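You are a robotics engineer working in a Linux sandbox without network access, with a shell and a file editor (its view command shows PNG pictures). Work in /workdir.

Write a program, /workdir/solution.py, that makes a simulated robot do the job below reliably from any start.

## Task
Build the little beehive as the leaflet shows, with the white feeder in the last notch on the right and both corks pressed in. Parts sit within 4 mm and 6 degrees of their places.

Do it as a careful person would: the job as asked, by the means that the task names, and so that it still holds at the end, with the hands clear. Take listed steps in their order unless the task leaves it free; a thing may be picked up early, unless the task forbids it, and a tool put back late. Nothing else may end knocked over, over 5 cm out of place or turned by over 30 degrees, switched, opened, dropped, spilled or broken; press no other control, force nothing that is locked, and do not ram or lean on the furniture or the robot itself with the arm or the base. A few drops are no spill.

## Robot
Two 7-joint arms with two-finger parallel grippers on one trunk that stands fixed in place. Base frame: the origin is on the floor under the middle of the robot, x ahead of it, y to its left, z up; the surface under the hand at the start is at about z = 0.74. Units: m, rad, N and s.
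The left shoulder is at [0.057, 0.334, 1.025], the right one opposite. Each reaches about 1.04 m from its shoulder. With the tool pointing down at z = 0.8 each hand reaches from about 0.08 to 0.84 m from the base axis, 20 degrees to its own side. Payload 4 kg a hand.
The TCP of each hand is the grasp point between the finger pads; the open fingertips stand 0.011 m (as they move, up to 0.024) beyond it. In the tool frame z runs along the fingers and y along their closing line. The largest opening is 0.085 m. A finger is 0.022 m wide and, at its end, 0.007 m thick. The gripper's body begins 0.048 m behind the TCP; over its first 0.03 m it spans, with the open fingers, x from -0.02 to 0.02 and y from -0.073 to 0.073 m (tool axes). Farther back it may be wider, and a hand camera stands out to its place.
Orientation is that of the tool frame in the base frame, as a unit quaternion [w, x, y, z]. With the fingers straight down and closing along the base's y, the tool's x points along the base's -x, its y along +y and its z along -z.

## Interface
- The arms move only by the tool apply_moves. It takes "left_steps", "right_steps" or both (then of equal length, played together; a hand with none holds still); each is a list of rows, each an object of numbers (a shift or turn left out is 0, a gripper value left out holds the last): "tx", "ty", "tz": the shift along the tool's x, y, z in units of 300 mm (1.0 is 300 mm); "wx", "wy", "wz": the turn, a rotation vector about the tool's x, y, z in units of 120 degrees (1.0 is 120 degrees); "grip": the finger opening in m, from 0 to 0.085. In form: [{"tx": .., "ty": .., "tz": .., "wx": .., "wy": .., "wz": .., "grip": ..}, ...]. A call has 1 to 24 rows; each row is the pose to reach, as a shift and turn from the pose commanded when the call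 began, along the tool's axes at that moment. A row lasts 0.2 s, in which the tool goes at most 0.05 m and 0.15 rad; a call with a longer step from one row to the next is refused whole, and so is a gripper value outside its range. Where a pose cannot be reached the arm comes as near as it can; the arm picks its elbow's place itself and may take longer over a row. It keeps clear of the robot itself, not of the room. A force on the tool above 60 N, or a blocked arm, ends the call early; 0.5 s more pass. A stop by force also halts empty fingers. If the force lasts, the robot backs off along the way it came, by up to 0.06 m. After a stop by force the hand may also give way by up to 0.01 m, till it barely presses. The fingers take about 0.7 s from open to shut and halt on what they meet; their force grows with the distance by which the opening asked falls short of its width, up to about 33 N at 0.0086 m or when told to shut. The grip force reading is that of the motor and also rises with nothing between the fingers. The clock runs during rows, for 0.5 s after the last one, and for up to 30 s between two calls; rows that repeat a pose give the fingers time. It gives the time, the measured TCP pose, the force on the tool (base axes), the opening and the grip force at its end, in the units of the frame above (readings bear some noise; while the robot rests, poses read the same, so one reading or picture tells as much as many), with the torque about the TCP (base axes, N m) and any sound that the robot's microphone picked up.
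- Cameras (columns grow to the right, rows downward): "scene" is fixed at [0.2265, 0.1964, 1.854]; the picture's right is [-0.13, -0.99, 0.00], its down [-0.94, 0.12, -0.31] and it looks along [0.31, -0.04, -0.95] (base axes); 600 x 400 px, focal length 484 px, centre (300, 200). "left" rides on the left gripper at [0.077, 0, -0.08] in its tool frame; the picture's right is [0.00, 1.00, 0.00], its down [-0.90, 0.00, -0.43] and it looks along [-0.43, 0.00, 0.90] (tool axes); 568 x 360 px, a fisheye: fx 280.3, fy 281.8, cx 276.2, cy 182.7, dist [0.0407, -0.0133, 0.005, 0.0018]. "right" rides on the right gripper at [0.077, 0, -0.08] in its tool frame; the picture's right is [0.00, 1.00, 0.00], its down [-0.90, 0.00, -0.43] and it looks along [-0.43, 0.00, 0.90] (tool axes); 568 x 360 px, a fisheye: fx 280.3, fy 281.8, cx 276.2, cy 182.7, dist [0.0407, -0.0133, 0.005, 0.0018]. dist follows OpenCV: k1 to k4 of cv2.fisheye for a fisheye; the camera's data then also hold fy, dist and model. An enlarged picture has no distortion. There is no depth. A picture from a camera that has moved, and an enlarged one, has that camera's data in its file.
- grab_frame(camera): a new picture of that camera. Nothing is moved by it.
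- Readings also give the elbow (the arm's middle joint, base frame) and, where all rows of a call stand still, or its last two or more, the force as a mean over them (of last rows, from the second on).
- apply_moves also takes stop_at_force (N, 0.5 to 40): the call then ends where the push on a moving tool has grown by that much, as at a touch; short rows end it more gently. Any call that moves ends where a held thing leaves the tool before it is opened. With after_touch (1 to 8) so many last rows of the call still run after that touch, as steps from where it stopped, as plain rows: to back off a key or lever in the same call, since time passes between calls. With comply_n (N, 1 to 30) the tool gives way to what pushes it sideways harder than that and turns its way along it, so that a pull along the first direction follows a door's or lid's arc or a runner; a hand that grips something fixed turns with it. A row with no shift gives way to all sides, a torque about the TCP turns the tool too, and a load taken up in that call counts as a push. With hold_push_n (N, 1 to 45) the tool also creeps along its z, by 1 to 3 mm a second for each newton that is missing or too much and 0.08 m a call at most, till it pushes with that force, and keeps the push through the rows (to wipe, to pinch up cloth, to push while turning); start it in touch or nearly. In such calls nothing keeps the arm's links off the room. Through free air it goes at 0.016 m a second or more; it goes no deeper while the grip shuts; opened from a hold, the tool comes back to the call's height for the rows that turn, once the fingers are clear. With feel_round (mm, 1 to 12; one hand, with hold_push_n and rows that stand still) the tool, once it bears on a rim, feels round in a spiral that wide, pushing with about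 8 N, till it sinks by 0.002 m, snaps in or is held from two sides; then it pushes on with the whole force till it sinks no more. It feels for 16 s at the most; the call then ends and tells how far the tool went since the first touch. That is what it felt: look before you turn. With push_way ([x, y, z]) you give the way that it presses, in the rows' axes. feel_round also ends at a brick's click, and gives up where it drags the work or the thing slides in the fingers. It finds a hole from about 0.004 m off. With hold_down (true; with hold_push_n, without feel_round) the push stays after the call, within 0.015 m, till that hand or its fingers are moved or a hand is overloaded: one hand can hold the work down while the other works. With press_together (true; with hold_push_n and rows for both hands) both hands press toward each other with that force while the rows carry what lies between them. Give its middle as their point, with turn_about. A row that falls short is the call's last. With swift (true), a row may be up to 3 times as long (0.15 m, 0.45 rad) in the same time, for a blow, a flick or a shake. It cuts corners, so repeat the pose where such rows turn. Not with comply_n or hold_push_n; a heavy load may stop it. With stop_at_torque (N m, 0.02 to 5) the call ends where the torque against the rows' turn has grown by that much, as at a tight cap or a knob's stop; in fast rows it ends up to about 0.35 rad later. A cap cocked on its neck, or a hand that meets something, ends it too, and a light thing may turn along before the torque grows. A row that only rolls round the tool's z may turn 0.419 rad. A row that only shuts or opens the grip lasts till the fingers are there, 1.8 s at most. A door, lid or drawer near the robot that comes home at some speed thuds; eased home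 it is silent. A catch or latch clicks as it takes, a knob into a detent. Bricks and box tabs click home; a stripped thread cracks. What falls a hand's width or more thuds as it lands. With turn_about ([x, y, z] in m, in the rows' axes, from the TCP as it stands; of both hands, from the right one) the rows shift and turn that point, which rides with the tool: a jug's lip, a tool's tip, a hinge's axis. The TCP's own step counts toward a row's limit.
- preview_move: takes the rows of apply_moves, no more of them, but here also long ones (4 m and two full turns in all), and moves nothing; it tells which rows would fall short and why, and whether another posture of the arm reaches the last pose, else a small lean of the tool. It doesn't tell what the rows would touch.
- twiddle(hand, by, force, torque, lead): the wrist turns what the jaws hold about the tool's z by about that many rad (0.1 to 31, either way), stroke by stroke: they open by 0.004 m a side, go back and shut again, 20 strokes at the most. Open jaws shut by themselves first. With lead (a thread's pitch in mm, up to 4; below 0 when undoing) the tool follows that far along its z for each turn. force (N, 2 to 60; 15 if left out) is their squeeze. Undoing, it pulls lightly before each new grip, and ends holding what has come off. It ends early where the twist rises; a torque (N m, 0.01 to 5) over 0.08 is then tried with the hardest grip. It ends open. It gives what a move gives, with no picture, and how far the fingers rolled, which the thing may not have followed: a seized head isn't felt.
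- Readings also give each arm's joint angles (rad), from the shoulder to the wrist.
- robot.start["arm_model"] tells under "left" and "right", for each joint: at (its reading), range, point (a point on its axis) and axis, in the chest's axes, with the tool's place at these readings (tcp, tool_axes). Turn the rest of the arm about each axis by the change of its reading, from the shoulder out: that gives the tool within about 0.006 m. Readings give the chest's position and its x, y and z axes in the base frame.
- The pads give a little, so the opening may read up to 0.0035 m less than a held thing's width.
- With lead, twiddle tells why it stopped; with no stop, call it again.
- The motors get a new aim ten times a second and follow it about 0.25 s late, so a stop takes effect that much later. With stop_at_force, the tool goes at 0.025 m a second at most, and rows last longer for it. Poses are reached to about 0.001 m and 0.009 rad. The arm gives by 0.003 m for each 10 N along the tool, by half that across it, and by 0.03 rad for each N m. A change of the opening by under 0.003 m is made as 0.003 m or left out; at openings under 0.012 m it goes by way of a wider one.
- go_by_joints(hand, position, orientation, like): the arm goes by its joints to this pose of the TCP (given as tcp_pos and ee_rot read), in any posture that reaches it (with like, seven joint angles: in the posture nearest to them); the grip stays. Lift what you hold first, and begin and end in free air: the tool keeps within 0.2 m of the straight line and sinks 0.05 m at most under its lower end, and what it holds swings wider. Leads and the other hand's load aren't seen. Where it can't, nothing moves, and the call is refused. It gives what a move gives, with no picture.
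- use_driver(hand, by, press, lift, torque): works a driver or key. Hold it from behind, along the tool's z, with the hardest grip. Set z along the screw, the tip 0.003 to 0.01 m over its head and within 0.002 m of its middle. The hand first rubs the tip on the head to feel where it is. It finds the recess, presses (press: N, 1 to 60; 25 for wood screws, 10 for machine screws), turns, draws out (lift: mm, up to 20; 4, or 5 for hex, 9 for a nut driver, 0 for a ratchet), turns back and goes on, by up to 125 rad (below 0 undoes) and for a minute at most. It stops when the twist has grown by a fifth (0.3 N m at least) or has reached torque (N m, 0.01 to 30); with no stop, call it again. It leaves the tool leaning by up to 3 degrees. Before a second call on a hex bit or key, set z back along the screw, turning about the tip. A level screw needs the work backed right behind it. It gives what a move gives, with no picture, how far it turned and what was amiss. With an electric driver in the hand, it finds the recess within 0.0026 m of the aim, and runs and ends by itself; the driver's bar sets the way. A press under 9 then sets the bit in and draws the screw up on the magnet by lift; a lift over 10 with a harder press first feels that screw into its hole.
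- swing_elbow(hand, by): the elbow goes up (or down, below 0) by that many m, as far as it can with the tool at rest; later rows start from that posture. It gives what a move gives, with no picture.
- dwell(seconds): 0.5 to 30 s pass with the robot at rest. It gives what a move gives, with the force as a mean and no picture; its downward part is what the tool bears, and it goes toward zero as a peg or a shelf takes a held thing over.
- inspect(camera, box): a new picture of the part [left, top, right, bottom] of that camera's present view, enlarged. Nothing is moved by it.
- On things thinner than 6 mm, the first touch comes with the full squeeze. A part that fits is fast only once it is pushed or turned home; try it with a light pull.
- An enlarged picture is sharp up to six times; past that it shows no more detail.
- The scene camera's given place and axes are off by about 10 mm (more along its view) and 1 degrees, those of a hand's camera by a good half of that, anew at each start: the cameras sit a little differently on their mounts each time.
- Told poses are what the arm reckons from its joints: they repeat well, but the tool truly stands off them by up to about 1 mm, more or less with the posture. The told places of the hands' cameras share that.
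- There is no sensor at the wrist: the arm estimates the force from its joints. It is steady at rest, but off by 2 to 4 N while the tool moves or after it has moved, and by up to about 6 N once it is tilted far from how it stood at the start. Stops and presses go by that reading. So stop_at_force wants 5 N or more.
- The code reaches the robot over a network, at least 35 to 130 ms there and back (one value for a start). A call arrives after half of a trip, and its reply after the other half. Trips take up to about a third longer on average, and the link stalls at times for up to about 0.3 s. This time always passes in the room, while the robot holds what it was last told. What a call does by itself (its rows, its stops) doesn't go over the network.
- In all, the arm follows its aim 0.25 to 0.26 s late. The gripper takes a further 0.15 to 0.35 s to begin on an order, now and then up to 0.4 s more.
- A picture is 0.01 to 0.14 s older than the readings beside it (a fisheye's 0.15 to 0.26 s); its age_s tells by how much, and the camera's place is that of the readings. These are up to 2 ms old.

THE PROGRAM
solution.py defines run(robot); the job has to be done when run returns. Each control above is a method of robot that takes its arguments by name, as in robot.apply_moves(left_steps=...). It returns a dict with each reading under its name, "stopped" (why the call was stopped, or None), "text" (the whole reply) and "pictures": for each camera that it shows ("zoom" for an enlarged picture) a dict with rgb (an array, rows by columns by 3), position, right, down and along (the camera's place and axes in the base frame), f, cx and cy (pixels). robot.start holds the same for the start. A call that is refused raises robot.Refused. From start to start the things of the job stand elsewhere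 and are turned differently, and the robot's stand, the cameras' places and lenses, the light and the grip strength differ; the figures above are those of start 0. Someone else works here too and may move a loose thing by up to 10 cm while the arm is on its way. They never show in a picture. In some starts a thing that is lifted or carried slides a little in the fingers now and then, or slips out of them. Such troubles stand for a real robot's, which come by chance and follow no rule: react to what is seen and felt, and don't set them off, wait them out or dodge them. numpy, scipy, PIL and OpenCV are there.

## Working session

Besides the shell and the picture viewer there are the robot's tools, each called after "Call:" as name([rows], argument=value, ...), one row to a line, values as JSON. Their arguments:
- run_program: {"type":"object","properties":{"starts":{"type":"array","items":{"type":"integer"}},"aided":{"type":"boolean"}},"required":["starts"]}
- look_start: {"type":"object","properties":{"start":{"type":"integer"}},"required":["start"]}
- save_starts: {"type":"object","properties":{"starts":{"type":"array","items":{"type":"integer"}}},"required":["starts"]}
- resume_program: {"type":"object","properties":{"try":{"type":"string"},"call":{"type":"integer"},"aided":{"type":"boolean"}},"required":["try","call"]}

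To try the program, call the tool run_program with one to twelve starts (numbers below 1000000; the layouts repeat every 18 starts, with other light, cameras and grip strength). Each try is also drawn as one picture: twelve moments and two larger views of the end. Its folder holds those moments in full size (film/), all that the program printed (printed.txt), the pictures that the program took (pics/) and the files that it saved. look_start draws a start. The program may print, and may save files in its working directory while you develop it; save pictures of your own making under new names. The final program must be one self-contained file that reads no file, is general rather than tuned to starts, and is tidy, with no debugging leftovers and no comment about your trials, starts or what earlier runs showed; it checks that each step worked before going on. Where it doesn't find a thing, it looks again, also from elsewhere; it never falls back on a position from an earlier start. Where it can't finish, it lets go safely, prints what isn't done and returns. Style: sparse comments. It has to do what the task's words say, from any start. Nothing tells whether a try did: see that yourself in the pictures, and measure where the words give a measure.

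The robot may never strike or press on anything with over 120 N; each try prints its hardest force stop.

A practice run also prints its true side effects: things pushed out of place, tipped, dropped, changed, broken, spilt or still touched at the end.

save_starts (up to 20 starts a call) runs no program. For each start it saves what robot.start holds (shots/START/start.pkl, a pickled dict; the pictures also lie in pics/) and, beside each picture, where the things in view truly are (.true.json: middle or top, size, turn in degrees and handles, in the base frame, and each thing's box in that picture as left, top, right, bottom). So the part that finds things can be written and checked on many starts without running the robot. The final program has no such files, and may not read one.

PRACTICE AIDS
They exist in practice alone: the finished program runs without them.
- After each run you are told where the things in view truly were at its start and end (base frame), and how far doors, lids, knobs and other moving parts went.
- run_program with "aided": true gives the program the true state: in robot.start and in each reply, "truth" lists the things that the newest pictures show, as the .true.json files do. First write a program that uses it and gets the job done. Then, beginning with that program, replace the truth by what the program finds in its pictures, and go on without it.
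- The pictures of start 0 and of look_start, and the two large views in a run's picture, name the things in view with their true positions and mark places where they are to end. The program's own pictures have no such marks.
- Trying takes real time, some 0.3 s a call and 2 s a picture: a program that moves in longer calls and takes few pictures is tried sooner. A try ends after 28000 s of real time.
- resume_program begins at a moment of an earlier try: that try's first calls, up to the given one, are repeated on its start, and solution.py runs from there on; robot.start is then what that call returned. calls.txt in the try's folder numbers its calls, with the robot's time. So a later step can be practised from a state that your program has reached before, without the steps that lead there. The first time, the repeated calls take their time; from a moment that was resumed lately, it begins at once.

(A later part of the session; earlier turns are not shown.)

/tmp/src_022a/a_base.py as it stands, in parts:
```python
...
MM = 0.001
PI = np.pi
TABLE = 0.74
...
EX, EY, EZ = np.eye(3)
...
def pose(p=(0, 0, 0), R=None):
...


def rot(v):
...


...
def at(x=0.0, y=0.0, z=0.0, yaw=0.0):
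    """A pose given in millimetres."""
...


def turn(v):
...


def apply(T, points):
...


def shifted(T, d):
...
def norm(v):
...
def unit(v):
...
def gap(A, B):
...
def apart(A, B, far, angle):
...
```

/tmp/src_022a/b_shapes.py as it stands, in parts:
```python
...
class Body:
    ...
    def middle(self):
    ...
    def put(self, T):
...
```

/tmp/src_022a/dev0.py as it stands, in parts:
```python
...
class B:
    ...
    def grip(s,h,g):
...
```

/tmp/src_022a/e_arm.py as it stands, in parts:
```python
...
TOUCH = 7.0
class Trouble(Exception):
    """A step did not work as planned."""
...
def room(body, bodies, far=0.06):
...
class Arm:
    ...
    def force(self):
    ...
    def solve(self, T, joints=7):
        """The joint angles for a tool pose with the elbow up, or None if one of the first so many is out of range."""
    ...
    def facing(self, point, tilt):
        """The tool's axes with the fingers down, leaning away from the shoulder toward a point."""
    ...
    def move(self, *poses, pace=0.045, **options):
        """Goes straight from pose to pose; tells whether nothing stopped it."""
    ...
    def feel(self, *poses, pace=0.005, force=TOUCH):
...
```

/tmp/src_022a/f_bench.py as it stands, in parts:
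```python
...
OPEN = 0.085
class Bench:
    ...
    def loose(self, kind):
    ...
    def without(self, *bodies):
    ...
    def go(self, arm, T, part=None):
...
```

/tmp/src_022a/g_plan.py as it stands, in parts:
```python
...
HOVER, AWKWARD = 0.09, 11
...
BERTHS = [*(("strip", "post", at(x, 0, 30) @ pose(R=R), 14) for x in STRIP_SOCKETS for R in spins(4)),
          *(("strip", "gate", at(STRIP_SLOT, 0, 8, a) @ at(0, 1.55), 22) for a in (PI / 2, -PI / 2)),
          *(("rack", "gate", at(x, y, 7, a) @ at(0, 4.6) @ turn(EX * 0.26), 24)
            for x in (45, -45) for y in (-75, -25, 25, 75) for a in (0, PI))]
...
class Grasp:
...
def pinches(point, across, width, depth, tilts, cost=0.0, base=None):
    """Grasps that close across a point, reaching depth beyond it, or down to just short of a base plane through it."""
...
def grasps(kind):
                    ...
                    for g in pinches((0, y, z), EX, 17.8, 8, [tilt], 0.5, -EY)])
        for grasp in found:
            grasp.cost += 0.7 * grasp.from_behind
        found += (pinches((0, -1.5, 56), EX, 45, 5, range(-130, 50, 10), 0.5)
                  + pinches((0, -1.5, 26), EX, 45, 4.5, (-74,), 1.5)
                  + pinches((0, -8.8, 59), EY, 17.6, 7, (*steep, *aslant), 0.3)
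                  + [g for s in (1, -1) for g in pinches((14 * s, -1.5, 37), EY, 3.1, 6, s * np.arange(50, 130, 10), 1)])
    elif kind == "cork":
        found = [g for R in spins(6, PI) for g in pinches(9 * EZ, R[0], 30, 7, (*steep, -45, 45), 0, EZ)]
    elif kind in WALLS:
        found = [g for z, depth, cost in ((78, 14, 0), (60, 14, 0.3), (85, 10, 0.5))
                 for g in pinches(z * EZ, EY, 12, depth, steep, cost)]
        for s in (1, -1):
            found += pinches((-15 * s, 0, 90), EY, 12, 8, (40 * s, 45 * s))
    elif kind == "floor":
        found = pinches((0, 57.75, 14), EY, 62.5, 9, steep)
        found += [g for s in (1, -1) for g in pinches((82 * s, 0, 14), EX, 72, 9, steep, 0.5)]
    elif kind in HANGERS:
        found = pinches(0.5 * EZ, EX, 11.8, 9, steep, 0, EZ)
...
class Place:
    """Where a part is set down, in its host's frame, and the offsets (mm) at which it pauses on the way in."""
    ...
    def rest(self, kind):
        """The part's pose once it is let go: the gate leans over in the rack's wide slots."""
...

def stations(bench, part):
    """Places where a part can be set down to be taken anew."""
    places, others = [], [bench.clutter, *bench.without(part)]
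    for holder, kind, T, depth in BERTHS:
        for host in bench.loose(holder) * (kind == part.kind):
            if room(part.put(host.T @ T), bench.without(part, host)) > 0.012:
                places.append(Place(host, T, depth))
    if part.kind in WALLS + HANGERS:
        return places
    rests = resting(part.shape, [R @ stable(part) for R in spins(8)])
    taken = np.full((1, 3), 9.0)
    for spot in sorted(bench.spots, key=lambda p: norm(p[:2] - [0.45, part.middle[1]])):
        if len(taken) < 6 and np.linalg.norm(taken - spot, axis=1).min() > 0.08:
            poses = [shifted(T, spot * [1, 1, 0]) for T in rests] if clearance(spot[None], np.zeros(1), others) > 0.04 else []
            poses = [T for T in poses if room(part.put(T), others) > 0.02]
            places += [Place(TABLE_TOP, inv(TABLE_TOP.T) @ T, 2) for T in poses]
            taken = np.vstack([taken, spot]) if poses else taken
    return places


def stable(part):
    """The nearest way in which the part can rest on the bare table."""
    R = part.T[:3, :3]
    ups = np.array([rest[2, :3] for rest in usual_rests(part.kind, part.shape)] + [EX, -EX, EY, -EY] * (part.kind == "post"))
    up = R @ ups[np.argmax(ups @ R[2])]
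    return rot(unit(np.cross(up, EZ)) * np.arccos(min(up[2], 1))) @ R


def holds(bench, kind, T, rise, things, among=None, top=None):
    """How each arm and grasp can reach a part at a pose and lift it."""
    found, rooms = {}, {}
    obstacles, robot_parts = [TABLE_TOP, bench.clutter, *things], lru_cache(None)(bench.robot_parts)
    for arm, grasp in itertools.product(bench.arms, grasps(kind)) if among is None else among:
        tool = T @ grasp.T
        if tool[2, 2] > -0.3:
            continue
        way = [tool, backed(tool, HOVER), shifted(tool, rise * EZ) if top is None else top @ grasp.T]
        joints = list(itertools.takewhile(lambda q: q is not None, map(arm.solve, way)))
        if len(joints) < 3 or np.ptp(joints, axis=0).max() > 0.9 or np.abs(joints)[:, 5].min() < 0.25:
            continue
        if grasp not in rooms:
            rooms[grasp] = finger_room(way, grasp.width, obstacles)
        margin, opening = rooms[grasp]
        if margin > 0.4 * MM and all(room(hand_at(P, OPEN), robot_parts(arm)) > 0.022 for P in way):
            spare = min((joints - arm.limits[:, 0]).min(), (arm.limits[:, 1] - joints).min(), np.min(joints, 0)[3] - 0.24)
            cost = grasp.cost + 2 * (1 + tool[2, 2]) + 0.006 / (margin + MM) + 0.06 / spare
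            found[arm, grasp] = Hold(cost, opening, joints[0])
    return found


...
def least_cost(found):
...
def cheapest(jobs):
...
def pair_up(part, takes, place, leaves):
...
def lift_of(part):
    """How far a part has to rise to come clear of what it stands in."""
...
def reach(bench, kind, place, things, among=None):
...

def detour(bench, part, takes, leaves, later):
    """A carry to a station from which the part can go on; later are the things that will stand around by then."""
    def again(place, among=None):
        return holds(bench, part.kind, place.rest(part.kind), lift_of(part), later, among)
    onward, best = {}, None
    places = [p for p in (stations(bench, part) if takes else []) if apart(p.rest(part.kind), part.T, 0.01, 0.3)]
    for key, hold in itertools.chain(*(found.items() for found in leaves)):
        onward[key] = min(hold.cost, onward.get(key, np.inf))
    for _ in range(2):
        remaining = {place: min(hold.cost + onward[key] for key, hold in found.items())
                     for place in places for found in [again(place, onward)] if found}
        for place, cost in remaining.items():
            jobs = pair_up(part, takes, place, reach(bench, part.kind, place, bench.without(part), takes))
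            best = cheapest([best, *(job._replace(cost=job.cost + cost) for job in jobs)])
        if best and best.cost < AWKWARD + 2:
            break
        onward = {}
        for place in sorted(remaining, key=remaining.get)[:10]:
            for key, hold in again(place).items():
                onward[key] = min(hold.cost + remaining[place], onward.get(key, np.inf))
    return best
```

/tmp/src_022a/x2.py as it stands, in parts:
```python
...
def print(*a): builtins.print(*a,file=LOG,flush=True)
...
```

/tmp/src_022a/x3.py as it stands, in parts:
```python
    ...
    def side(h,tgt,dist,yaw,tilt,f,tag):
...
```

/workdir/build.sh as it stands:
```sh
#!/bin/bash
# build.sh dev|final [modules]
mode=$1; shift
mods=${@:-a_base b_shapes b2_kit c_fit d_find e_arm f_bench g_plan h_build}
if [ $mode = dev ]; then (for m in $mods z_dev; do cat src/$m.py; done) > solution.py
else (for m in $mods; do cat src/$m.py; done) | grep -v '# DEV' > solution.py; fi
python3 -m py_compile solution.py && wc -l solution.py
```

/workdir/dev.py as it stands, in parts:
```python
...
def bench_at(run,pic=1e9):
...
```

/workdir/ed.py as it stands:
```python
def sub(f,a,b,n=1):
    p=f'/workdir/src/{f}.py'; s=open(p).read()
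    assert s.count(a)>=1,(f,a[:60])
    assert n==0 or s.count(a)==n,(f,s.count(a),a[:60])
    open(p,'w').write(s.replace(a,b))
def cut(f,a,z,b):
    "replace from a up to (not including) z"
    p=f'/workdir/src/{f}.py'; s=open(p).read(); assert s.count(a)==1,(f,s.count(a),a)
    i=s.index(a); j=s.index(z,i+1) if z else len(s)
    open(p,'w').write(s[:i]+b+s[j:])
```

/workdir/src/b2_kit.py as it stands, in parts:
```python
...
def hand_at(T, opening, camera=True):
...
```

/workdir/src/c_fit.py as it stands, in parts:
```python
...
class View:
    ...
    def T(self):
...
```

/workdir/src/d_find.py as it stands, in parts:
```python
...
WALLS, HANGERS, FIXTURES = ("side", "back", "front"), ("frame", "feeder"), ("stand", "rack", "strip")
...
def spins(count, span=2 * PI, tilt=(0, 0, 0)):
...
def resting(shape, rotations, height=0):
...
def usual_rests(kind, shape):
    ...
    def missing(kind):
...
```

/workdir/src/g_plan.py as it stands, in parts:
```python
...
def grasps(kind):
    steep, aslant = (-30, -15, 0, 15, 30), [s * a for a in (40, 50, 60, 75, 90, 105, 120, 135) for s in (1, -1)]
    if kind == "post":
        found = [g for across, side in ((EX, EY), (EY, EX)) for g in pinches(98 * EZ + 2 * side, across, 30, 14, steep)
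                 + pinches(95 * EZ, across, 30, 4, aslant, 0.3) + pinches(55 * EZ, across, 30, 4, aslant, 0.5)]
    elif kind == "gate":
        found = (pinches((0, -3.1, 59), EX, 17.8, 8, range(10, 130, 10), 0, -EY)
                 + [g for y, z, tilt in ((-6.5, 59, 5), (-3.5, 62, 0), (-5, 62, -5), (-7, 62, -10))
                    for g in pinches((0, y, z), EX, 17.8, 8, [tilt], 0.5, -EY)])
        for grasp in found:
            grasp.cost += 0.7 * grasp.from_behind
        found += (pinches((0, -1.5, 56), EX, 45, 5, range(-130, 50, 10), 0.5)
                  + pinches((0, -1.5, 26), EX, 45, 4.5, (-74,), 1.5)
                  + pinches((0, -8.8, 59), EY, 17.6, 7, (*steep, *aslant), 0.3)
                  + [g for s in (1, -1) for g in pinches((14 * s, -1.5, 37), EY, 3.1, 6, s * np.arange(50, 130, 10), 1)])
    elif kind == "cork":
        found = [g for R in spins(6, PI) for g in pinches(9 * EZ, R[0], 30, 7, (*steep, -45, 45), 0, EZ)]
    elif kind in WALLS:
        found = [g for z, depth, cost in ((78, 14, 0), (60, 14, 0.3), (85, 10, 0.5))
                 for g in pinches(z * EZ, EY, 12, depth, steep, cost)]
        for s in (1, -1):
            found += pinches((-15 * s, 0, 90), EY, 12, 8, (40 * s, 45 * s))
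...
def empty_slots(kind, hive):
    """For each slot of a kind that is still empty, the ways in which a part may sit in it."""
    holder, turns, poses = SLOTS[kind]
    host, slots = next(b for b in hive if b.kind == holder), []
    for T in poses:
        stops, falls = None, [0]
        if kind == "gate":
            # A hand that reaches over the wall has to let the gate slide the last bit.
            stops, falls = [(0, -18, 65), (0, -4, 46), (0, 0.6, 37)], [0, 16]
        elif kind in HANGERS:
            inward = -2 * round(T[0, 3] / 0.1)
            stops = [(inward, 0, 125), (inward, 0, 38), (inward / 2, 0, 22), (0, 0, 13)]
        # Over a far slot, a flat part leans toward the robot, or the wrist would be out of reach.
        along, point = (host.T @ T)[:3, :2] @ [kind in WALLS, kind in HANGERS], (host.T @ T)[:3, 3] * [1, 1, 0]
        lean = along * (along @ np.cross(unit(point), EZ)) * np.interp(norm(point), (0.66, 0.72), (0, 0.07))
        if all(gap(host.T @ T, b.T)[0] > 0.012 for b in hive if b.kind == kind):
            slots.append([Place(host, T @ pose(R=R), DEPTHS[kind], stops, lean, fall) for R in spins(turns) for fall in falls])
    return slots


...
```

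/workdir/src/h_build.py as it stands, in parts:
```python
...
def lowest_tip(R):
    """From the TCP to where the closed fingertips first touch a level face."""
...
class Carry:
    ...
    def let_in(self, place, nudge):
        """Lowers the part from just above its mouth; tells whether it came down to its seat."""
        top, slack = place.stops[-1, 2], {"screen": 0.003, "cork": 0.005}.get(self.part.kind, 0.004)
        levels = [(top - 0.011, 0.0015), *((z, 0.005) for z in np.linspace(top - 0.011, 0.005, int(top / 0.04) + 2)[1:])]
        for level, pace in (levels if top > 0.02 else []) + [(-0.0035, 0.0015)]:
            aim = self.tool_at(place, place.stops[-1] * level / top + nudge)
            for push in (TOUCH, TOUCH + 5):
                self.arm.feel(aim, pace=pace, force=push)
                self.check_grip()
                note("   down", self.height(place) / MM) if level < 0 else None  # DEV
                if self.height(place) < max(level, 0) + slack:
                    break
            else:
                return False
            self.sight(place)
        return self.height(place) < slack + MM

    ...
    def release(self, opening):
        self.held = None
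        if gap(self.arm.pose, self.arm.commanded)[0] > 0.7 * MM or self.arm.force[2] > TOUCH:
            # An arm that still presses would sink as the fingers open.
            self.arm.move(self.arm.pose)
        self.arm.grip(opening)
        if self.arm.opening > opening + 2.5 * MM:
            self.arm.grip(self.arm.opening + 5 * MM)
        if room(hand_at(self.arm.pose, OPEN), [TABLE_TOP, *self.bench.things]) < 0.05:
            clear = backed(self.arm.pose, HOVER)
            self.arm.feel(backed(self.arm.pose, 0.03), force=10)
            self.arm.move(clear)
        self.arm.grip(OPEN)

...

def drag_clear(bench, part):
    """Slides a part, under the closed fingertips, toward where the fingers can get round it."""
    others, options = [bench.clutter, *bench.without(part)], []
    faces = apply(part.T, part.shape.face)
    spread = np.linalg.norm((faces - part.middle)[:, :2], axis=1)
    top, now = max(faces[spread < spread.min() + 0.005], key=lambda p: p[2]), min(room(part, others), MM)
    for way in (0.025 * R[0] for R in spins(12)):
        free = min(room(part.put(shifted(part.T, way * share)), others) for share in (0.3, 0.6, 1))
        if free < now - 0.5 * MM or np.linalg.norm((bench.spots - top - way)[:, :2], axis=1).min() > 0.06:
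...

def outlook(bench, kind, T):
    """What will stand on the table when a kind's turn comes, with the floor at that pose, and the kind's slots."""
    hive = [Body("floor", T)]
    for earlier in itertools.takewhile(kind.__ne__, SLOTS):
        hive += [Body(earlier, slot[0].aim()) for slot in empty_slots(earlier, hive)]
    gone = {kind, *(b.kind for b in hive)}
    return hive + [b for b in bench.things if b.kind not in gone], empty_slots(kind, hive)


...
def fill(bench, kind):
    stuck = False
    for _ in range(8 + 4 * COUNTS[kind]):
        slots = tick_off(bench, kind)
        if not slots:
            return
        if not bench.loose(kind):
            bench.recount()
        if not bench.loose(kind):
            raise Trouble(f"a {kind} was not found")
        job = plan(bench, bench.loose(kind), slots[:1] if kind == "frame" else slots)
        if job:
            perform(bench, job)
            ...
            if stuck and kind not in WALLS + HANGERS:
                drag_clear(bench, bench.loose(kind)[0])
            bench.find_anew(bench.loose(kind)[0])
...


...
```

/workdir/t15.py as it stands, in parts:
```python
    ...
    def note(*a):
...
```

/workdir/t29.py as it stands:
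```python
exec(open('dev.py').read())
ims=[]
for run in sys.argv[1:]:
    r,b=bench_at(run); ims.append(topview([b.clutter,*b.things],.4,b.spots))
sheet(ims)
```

```bash
cd /workdir; sed -n '958,966p' runs/018_start16/log.txt | cut -c1-170; echo; for d in runs/018_*; do grep -B1 '^   down' $d/log.txt | grep move | grep -v STOP | cut -c1-110; done | head -40; for d in runs/018_*; do grep -B1 '^   down' $d/log.txt | grep move | grep -c STOP; done
```

```text
   host 0.75 [-0.   0.  -0.3] [-0.   0.   0.1]
   held 0.83 [-0.4  0.1 -0.5] [-0.   0.   0.1] off [ 0.4 -0.4 22.1] [-0.1 -0.3 -0.2]
   #639 1098s/1507 l move stop_at_f=7.0 [600.2 121.4 908.1] F [-0.7  1.2  0.9] o 0.012
   #640 pic 200
   host 0.75 [0.3 0.  0.1] [-0.1  0.   0. ]
   held 0.83 [ 0.3 -0.2  0.3] [-0.  -0.1 -0. ] off [-0.2 -0.4 12.8] [ 0.1 -0.3 -0.2]
   #641 1102s/1515 l move stop_at_f=7.0 [601.1 121.3 895.6] F [-1.   0.7  6.5] o 0.012
   down 0.27979126415089706
   #642 pic 201

   #71 184s/365 r move stop_at_f=7.0 [453.1 231.8 771.3] F [0.  1.  1.8] o 0.018
   #133 287s/514 l move stop_at_f=7.0 [510.1 130.5 872.2] F [-1.2  1.   4.5] o 0.03
   #195 379s/661 l move stop_at_f=7.0 [704.6  -4.4 872.9] F [-1.7  0.3  3.8] o 0.03
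   #220 419s/720 l move stop_at_f=7.0 [704.1 135.3 872.3] F [ 0.1 -0.1  3.9] o 0.03
   #257 476s/813 l move stop_at_f=7.0 [508.3  61.  853.7] F [-1.9 -0.4  6.4] o 0.012
   #299 530s/897 l move stop_at_f=7.0 [707.8  66.6 865.1] F [-0.6  1.2  6. ] o 0.012
   #340 587s/978 l move stop_at_f=7.0 [607.7  -8.6 854.7] F [-0.3 -0.6  4.6] o 0.012
   #375 636s/1045 l move stop_at_f=7.0 [606.3 134.  859.9] F [-0.2 -0.8  3.9] o 0.012
   #409 690s/1117 l move stop_at_f=7.0 [607.7 170.  838. ] F [-0.3 -1.5  0. ] o 0.018
   #446 755s/1195 l move stop_at_f=12.0 [677.8  67.8 898.4] F [-0.5 -1.2 10.6] o 0.012
   #566 966s/1447 r move stop_at_f=7.0 [592.6  58.1 902.1] F [-0.1 -0.7  4.3] o 0.012
   #596 1019s/1512 r move stop_at_f=7.0 [564.9  63.3 900.7] F [ 0.1 -1.   3.4] o 0.012
   #630 1070s/1576 r move stop_at_f=7.0 [536.6  62.2 894.6] F [-0.2  0.4  3.7] o 0.012
   #668 1123s/1643 r move stop_at_f=7.0 [601.5  62.7 924.7] F [ 0.1 -0.5  0.9] o 0.016
   #694 1168s/1709 r move stop_at_f=7.0 [534.5  23.8 925.3] F [ 0.6 -0.6  6.2] o 0.03
   #101 226s/370 l move stop_at_f=7.0 [683.2 135.1 876.8] F [ 0.2 -0.1  4.1] o 0.0301
   #126 266s/427 l move stop_at_f=7.0 [544.1 -60.6 875.9] F [0.1 0.8 6. ] o 0.0301
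   #183 363s/568 l move stop_at_f=7.0 [684.8 -58.8 873.3] F [-0.2 -0.2  5.5] o 0.0301
   #218 414s/649 l move stop_at_f=7.0 [614.6 136.3 854.7] F [-0.2 -0.7  4.6] o 0.0121
   #254 468s/736 l move stop_at_f=7.0 [612.2 -63.2 869.7] F [1.7 1.  2.9] o 0.0121
   #296 531s/822 l move stop_at_f=7.0 [686.9  39.7 860.1] F [ 1.  -1.2  7.2] o 0.0121
   #332 581s/894 l move stop_at_f=7.0 [545.   35.9 861. ] F [-0.3  0.3  8.4] o 0.0121
   #363 648s/968 r move stop_at_f=7.0 [445.4 189.4 772.4] F [-0.9  0.   2.7] o 0.045
   #431 764s/1094 l move stop_at_f=7.0 [519.4  36.4 840.7] F [-0.3  0.8  5.2] o 0.018
   #459 818s/1149 l move stop_at_f=7.0 [610.8 107.1 895.3] F [-0.2 -0.3  7.3] o 0.0121
   #487 865s/1203 l move stop_at_f=7.0 [610.9  79.  895.4] F [-1.2 -0.4  7.1] o 0.0121
   #555 974s/1334 r move stop_at_f=7.0 [612.   23.4 895.5] F [-0.9  1.5  3.1] o 0.0121
   #583 1021s/1393 r move stop_at_f=7.0 [616.7  -4.7 893.6] F [-0.8  0.2  4.6] o 0.0121
   #633 1099s/1474 r move stop_at_f=7.0 [617.  -32.9 899.5] F [-1.2  0.5  4.6] o 0.0121
   #673 1152s/1540 r move stop_at_f=7.0 [616.5  31.4 924.5] F [1.1 1.6 2.3] o 0.0161
   #848 1507s/1923 r move stop_at_f=7.0 [661.6 -26.5 956.3] F [ 0.6  0.3 -1.2] o 0.0316
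   #103 223s/356 l move stop_at_f=7.0 [622.9 164.3 874.1] F [-1.7 -0.3  4.1] o 0.0301
   #159 314s/497 l move stop_at_f=7.0 [460.6 -13.5 874.1] F [0.  0.9 6. ] o 0.0301
   #186 355s/562 l move stop_at_f=7.0 [594.5 -32.9 874.8] F [-0.7 -0.1  3.4] o 0.0301
   #221 410s/655 l move stop_at_f=7.0 [528.  -24.4 855.3] F [-2.4  0.5  5.4] o 0.0121
   #256 458s/736 l move stop_at_f=7.0 [556.2 173.9 854.7] F [-1.9  0.7  3.6] o 0.0121
   #298 513s/837 l move stop_at_f=7.0 [611.8  64.8 855.8] F [-1.1  1.   3.5] o 0.0121
   #339 565s/921 l move stop_at_f=7.0 [471.6  84.6 855.7] F [-0.7 -0.5  3.8] o 0.0121
   #461 805s/1199 l move stop_at_f=7.0 [552.1 144.3 894.1] F [-0.6 -0.6  5.8] o 0.0121
   #488 850s/1253 l move stop_at_f=7.0 [548.2 116.7 893.5] F [-0.5  1.1  5.7] o 0.0121
7
5
7
8
8
2
3
8
```

```bash
cd /workdir; cat > t43.py <<'EOF'
import re,glob,numpy as np
rows=[]
for f in glob.glob('runs/018_*/log.txt'):
    t=open(f).read()
    for job in t.split('\nJOB ')[1:]:
        m=list(re.finditer(r'move[^\n]*?\[([^\]]*)\] F \[([^\]]*)\]([^\n]*)\n   down (\S+)\n[^\n]*pic[^\n]*\n(?:[^#\n]*\n)*[^\n]*grip \S+ \[([^\]]*)\] F \[([^\]]*)\]',job))
        if m:
            m=m[-1]; A=lambda k:np.array(m[k].split(),float)
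            rows.append(('STOP' in m[3],job.split()[0],round(float(m[4]),1),A(2)[2],A(6)[2],(A(5)-A(1)).round(1).tolist()))
for s in (True,False):
    R=[r for r in rows if r[0]==s]; dz=np.array([r[5] for r in R]); print(s,len(R),np.percentile(dz[:,2],[0,10,50,90,100]),np.abs(dz[:,:2]).max(0),np.percentile([r[3] for r in R],[0,10,50,90,100]))
print([r[1:] for r in rows if r[0] and r[5][2]<-1.5][:12])
EOF
python3 t43.py | sed 's/np.float64//g'
```

```text
True 46 [-0.4 -0.1  0.   0.1  0.2] [1.  0.9] [-2.4   0.25  1.45  3.05  4.8 ]
False 94 [-3.7 -2.4  0.   0.1  0.3] [0.9 1. ] [-1.2   1.73  4.5   6.34  7.  ]
[]
```

```bash
cd /workdir; cat >> t43.py <<'EOF'
for k in ('screen','post','side','gate','frame','roof','cork'): print(k,[(r[2],float(r[3]),r[5][2]) for r in rows if not r[0] and r[1]==k][:26])
EOF
python3 t43.py | sed 's/np.float64//g' | tail -7
```

```text
screen []
post [(-0.8, 6.5, 0.0), (-1.2, 2.7, -2.5), (-0.2, 4.1, 0.0), (-0.9, 4.2, -3.0), (-0.9, 4.5, 0.0), (-0.5, 3.8, 0.0), (-1.0, 3.9, -2.2), (-0.3, 4.1, 0.0), (-0.7, 6.0, -0.1), (-1.7, 5.5, -2.2), (-0.7, 6.6, 0.0), (-1.0, 6.9, 0.0), (-1.4, 5.7, -2.2), (-0.9, 4.9, 0.0), (-0.8, 5.1, -0.1), (-1.6, 1.7, -2.4), (-0.4, 5.7, 0.0), (-1.3, 4.1, 0.0), (-1.5, 4.8, -2.4), (-1.3, 3.2, -2.0), (-0.8, 4.1, -3.0), (-0.3, 6.0, 0.0), (-0.1, 3.4, 0.0), (-1.0, 5.4, 0.0), (-1.0, 6.2, 0.0), (-1.9, 5.5, -2.0)]
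side [(-0.2, 4.5, 0.0), (-0.5, 6.4, 0.0), (0.7, 6.0, 0.0), (-0.2, 4.6, -2.7), (-0.4, 2.9, -2.5), (-0.4, 6.0, 0.0), (-0.3, 3.7, 0.0), (-0.2, 5.5, 0.0), (-0.6, 5.1, -0.1), (-0.2, 6.6, 0.0), (-0.4, 5.4, 0.0), (-0.6, 3.6, -2.7), (-0.0, 6.4, 0.0)]
gate [(-3.3, 2.0, -0.1), (-4.2, 1.3, 0.3), (-0.0, 1.8, -0.2), (-2.8, 0.0, -0.9), (-1.0, 2.7, -2.1), (-0.9, 5.2, 0.1), (-3.0, 1.9, -0.3), (-3.0, 1.4, 0.1), (-3.4, 4.1, -0.1), (-0.4, 7.0, 0.0)]
frame [(0.8, 6.0, 0.0), (0.0, 6.9, 0.0), (0.1, 4.2, 0.0), (0.3, 6.5, -3.7), (0.1, 4.3, 0.0), (-0.1, 3.4, 0.0), (0.1, 3.1, -0.1), (-0.1, 4.6, 0.1), (0.5, 6.0, 0.0), (0.5, 5.2, 0.0), (0.7, 5.8, 0.0), (0.2, 5.7, 0.0), (0.6, 4.8, 0.0), (0.5, 3.0, 0.0), (0.1, 2.5, -0.1), (-0.4, 5.4, 0.1), (-0.1, 5.1, 0.0)]
roof [(-1.0, 0.9, 0.1), (-1.0, 2.3, 0.2), (-0.6, 2.1, 0.3), (-1.7, 0.5, 0.0), (-0.1, -1.2, 0.0), (-0.8, 1.4, 0.1)]
cork [(0.7, 6.2, 0.0), (-3.0, -1.2, -0.5)]
```

```bash
cd /workdir; cat > e3.py <<'EOF'
from ed import *
sub('h_build','''        if gap(self.arm.pose, self.arm.commanded)[0] > 0.7 * MM or self.arm.force[2] > TOUCH:
''','''        if self.arm.force[2] > TOUCH:
''')
sub('h_build','+ [(-0.0035, 0.0015)]:','+ [(-0.0035 if self.part.kind == "gate" else -0.008, 0.0015)]:')
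sub('g_plan','''            stops, falls = [(0, -18, 65), (0, -4, 46), (0, 0.6, 37)], [0, 16]
''','''            stops, falls = [(0, -18, 65), (0, -4, 46), (0, 1.2, 37)], [0, 16]
''')
sub('g_plan','''        if all(gap(host.T @ T, b.T)[0] > 0.012''','''        if kind == "gate":
            lean = 0.12 * host.T[:3, 0]
        if all(gap(host.T @ T, b.T)[0] > 0.012''')
EOF
python3 e3.py; cat t38.py; cat t15.py; grep -n "gate" runs/018_start5/log.txt | head; timeout 100 python3 t29.py 018_start5
```

```text
exec(open('dev.py').read())
for run,pic in (('018_start5',21),('018_start5',1000)):
    r,b=bench_at(run,pic)
    part=b.loose('gate')[0]; later,slots=outlook(b,'gate',b.hive[0].T)
    G=grasps('gate')
    def nm(k): g=k[1]; return f"{k[0].name[0]}{g.width*1000:.0f}/{np.degrees(np.arctan2(g.T[1,2],-g.T[2,2])):.0f}{'b' if g.from_behind else ''}"
    L=[reach(b,'gate',p,later) for p in slots[0]]
    print([(nm(k),round(h.cost,1)) for l in L for k,h in l.items()])
    takes=holds(b,'gate',part.T,lift_of(part),b.without(part)); print('takes',[nm(k) for k in takes])
    on={k for l in L for k in l}
    for p in stations(b,part):
        if p.host.kind=='table' and 1: continue
        print(p.host.kind,p.aim()[:2,3],'in',[nm(k) for k in reach(b,'gate',p,b.without(part)) if k[1].width>.04],'out',[nm(k) for k in holds(b,'gate',p.rest('gate'),lift_of(part),later,on)])
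# whole job on the kinematic mock, with perfect vision
import os
os.environ['OMP_NUM_THREADS']=os.environ['OPENBLAS_NUM_THREADS']='1'
from mock import *
import time
for s in map(int,sys.argv[1:]):
    G=program(); t0=time.time(); out=[]
    def note(*a):
        if os.environ.get('V') and a[0]=='JOB': print(*a)
        if a[0] in('TROUBLE','RETRY','DRAG','REFUSED','CRASH'): out.append(' '.join(map(str,a)))
    G['note']=note; G['keep']=lambda *a:0
    def survey(b):
        K,cl,b.spots=pickle.load(open(f'/workdir/v/known{s}.pkl','rb'))
        for a in b.arms: n=len(b.look_from(a,G['LOOKOUTS'][a.name])); assert n==len(G['LOOKOUTS'][a.name]),n
        b.things=[G['Body'](k,T) for k,T in K]; b.clutter=G['Body']('clutter',G['pose']([0,0,.74]),G['Shape'](cl,pitch=0)); b.hive=b.loose('floor')
    def settle(b,*a): b.quality=.9; return b
    def refit(be,*a,**k): be.body.quality=.9
    def sits(c): pass
    G['Bench'].survey=survey; G['settle']=settle; G['refit']=refit; G['absent']=lambda *a:False; G['Bench'].recount=lambda *a,**k:0; G['Carry'].check_seat=sits; G['Bench'].find_anew=lambda *a:0
    take=G['Carry'].take; grip=G['Arm'].grip; W=[0]
    def take2(c): W[0]=c.grasp.width; take(c); W[0]=0
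    G['Carry'].take=take2; G['Arm'].grip=lambda a,o:grip(a,o or W[0])
    dc=G['drag_clear']
    def drag(b,p):
        dc(b,p); p.T=G['shifted'](p.T,np.array(out[-1].split('[')[1][:-1].split(),float))
    G['drag_clear']=drag
    m=Mock(s,G); G['run'](m); print(s,round(m.st['clock']),round(time.time()-t0),{o:out.count(o) for o in out},flush=True)
62:search gate [0.91]
583:search gate [0.9]
```

View /workdir/v/m.png

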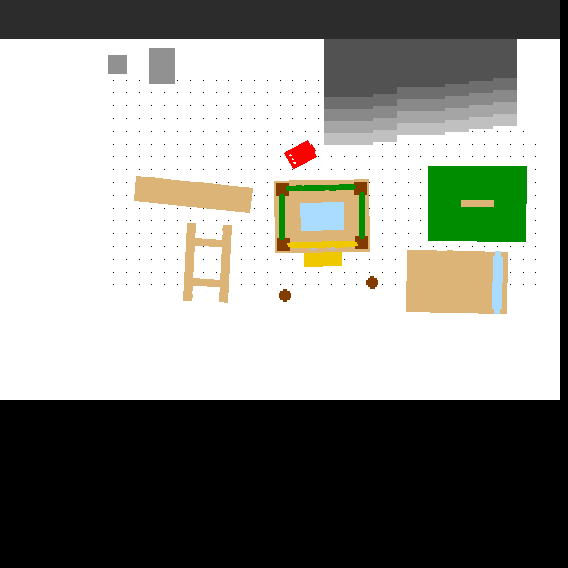

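```bash
cd /workdir; cat > e4.py <<'EOF'
from ed import *
cut('g_plan','def stations(','    taken = np.full','''def stations(bench, part, things):
    """Places among the things where a part can be set down to be taken anew."""
    places, others = [], [bench.clutter, *things]
    for (holder, kind, T, depth), host in itertools.product(BERTHS, things):
        if (holder, kind) == (host.kind, part.kind) and room(part.put(host.T @ T), [b for b in things if b is not host]) > 0.012:
            places.append(Place(host, T, depth))
    if part.kind in WALLS + HANGERS:
        return places
    rests = resting(part.shape, [R @ stable(part) for R in spins(8)])
''')
cut('g_plan','def stable(','def holds','''def stable(part):
    """The nearest way in which the part can rest on the bare table; a cork on its head goes onto its side."""
    R = part.T[:3, :3]
    sides = {"post": [EX, -EX, EY, -EY], "cork": [EY] * int(R[2, 2] < -0.5)}.get(part.kind, [])
    ups = np.array([rest[2, :3] for rest in usual_rests(part.kind, part.shape)] + sides)
    up = R @ ups[np.argmax(ups @ R[2])]
    return rot(unit(np.cross(up, EZ)) * np.arccos(min(up[2], 1))) @ R


''')
cut('g_plan','def detour(',None,'''def detour(bench, part, takes, leaves, later):
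    """A carry to a station from which the part can go on; later are the things that will stand around by then."""
    def remaining(places):
        found = {place: holds(bench, part.kind, place.rest(part.kind), lift_of(part), later, onward) for place in places}
        return {place: min(hold.cost + onward[key] for key, hold in found[place].items()) for place in places if found[place]}
    if not takes:
        return None
    now, onward, best = bench.without(part), {}, None
    first, further = ([p for p in stations(bench, part, things) if apart(p.rest(part.kind), part.T, 0.01, 0.3)]
                      for things in (now, later))
    for key, hold in itertools.chain(*(found.items() for found in leaves)):
        onward[key] = min(hold.cost, onward.get(key, np.inf))
    for fair in (AWKWARD + 2, 99, 99):
        for place, cost in remaining(first).items():
            jobs = pair_up(part, takes, place, reach(bench, part.kind, place, now, takes))
            best = cheapest([best, *(job._replace(cost=job.cost + cost) for job in jobs)])
        if best and best.cost < fair:
            break
        costs, onward = remaining(further), {}
        for place in sorted(costs, key=costs.get)[:14]:
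            for key, hold in reach(bench, part.kind, place, later).items():
                onward[key] = min(hold.cost + costs[place], onward.get(key, np.inf))
    return best


''')
sub('g_plan','''(*steep, -45, 45), 0, EZ)]
''','''(*steep, -45, 45), 0, EZ)]
        found += pinches(15.5 * EZ, EX, 30, 5, aslant, 0.5)
''')
EOF
tail -c 100 src/g_plan.py | od -c | tail -3; head -c 30 src/h_build.py; python3 e4.py; ./build.sh dev; cat > t44.py <<'EOF'
exec(open('dev.py').read())
for run in sys.argv[1:]:
    r,b=bench_at(run,21); s=int(run.split('start')[1])%18
    pickle.dump(([(x.kind,x.T) for x in b.things],list(zip(b.clutter.shape.lo,b.clutter.shape.hi,b.clutter.shape.colours)),b.spots),open(f'v/known{s}.pkl','wb')); print(s,b.missing())
EOF
timeout 100 python3 t44.py 018_start5;  V=1 timeout 500 python3 t15.py 5 | cut -c1-120
```

```text
0000120   )  \n                   r   e   t   u   r   n       b   e   s
0000140   t  \n  \n  \n
0000144
# ----------------------------2089 solution.py
5 []
JOB gate [ 0.716 -0.002  0.743] to table left 8.4 0.045 [26. 26.]
JOB screen [ 0.38  -0.073  0.749] to floor left 1.6 0.011 [0. 0.]
JOB post [0.475 0.109 0.807] to floor left 1.2 0.03 [0. 0.]
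JOB post [0.698 0.411 0.807] to floor left 1.2 0.03 [0. 0.]
JOB post [0.692 0.229 0.807] to floor left 1.2 0.03 [0. 0.]
JOB post [0.74  0.263 0.755] to table left 5.5 0.03 [15. 15.]
JOB post [0.548 0.402 0.755] to floor left 3.4 0.03 [40. 50.]
JOB side [0.469 0.231 0.796] to floor left 1.8 0.012 [0. 0.]
JOB side [0.419 0.234 0.796] to floor right 1.8 0.012 [0. 0.]
JOB back [0.519 0.229 0.796] to floor right 1.3 0.012 [15. 15.]
JOB front [0.367 0.236 0.796] to floor right 1.2 0.012 [0. 0.]
JOB gate [ 0.612 -0.238  0.744] to rack right 5.6 0.045 [34. 25.]
JOB gate [0.387 0.28  0.774] to front left 2.6 0.0178 [45. 20.]
SHORT left [0.488 0.276 0.945] [ 0.097  0.985  0.003  0.888 -0.044  2.042 -1.553]
JOB frame [ 0.399 -0.293  0.805] to floor right 2.1 0.011800000000000001 [1. 0.]
JOB frame [ 0.395 -0.452  0.804] to floor right 3.9 0.011800000000000001 [0. 0.]
JOB frame [ 0.396 -0.412  0.805] to floor right 3.9 0.011800000000000001 [0. 0.]
JOB frame [ 0.398 -0.332  0.804] to floor right 3.9 0.011800000000000001 [0. 0.]
JOB frame [ 0.397 -0.372  0.805] to floor right 3.6 0.011800000000000001 [0. 0.]
JOB feeder [ 0.395 -0.492  0.805] to floor right 3.6 0.011800000000000001 [0. 0.]
JOB roof [ 0.592 -0.442  0.767] to floor right 1.1 0.016 [0. 0.]
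JOB cork [ 0.395 -0.18   0.752] to roof left 2.1 0.03 [15. 15.]
JOB cork [0.362 0.039 0.752] to roof right 2.2 0.03 [15. 15.]
Stopped: a cork is not pressed home. Not done: pressing the corks.
5 943 116 {}
```

```bash
cd /workdir; cat > e5.py <<'EOF'
from ed import *
cut('h_build','def drag_clear(','def outlook','''def push_clear(bench, part):
    """Pushes a part with the closed fingertips toward where the fingers can get round it."""
    others, options = [bench.clutter, *bench.without(part)], []
    faces, now = apply(part.T, part.shape.face) - part.middle, min(room(part, others), MM)
    for way, far in itertools.product((R[0] for R in spins(12)), (0.03, 0.06, 0.1)):
        free = min(room(part.put(shifted(part.T, d * way)), others) for d in np.arange(0.01, far + 0.015, 0.01))
        if free < now - 0.5 * MM or np.linalg.norm((bench.spots - part.middle - far * way)[:, :2], axis=1).min() > 0.06:
            continue
        after = least_cost(holds(bench, part.kind, shifted(part.T, far * way), lift_of(part), others))
        behind, stroke = np.r_[part.middle[:2], TABLE] + ((faces @ way).min() - 0.017) * way, (far + 0.01) * way
        for arm, roll in itertools.product(bench.arms, spins(12)):
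            for tilt in (0, 0.3, 0.6):
                R = arm.facing(behind, tilt) @ roll
                T = pose(behind - lowest_tip(R), R)
                path = [shifted(T, d) for d in (0.06 * EZ, 0, stroke / 2, stroke, stroke + 0.06 * EZ)]
                if all(arm.solve(P) is not None for P in path) and room(hand_at(T, 0), [part]) > 2 * MM:
                    margin = min(room(hand_at(P, 0), others, 0.012) for P in path)
                    if margin > 3 * MM:
                        options.append((min(after, 8) + tilt + 0.01 / margin + 5 * far - 40 * free, arm, T, stroke))
                        break
    if not options:
        raise Trouble(f"no way was found to take the {part.kind}")
    _, arm, T, stroke = min(options, key=lambda option: option[0])
    note("DRAG", stroke)  # DEV
    arm.grip(0)
    bench.go(arm, shifted(T, 0.06 * EZ))
    if arm.feel(shifted(T, 0.006 * EZ)):
        arm.feel(shifted(T, -0.008 * EZ), pace=0.001)
        arm.move(shifted(arm.pose, MM * EZ))
        arm.feel(shifted(arm.commanded, stroke))
        arm.move(shifted(arm.pose, -0.1 * stroke))
    arm.move(shifted(arm.pose, 0.06 * EZ))
    arm.grip(OPEN)


''')
sub('h_build','drag_clear(bench, bench','push_clear(bench, bench')
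sub('g_plan','''                  + pinches((0, -8.8, 59), EY''','''                  + [Grasp(at(0, -1.5, 34) @ turn(EX * s * PI / 2) @ g.T, g.width, 2)
                     for s in (1, -1) for g in pinches((0, 0, 0), EY, 68, 3, steep)]
                  + pinches((0, -8.8, 59), EY''')
EOF
python3 e5.py; sed -i 's/drag_clear/push_clear/g' t15.py; ./build.sh dev; cat > t45.py <<'EOF'
exec(open('dev.py').read())
r,b=bench_at('018_start5',21); g=b.loose('gate')[0]
print(sum(x.width>.06 for x in grasps('gate')))
for T in (g.T,shifted(usual_rests('gate',g.shape)[0],[.45,.3,0])):
  print([(k[0].name,k[1].width,round(h.cost,1),h.opening) for k,h in holds(b,'gate',T,.05,[]).items() if k[1].width>.06])
EOF
timeout 100 python3 t45.py
```

```text
2094 solution.py
20
[]
[]
```

```bash
cd /workdir; python3 - <<'EOF'
from ed import *
cut('g_plan','                  + [Grasp(at(0, -1.5, 34)','                  + pinches((0, -8.8, 59), EY','')
EOF
./build.sh dev; (timeout 560 python3 t15.py 0 2 7 8 10 2>&1 | grep -v 'not pressed home' | cut -c1-200 &  timeout 560 python3 t15.py 14 15 16 17 6 2>&1 | grep -v 'not pressed home' | cut -c1-200; wait)
```

```text
2092 solution.py
14 845 79 {}
SHORT left [0.502 0.217 1.021] [ 0.202  0.864 -0.009  0.783 -0.067  2.042 -0.126]
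15 928 85 {}
16 852 85 {'DRAG [-0.    0.11  0.  ]': 1}
17 906 91 {}
6 944 137 {}
0 843 71 {}
2 885 128 {}
7 822 79 {}
8 908 113 {}
10 886 94 {}
```

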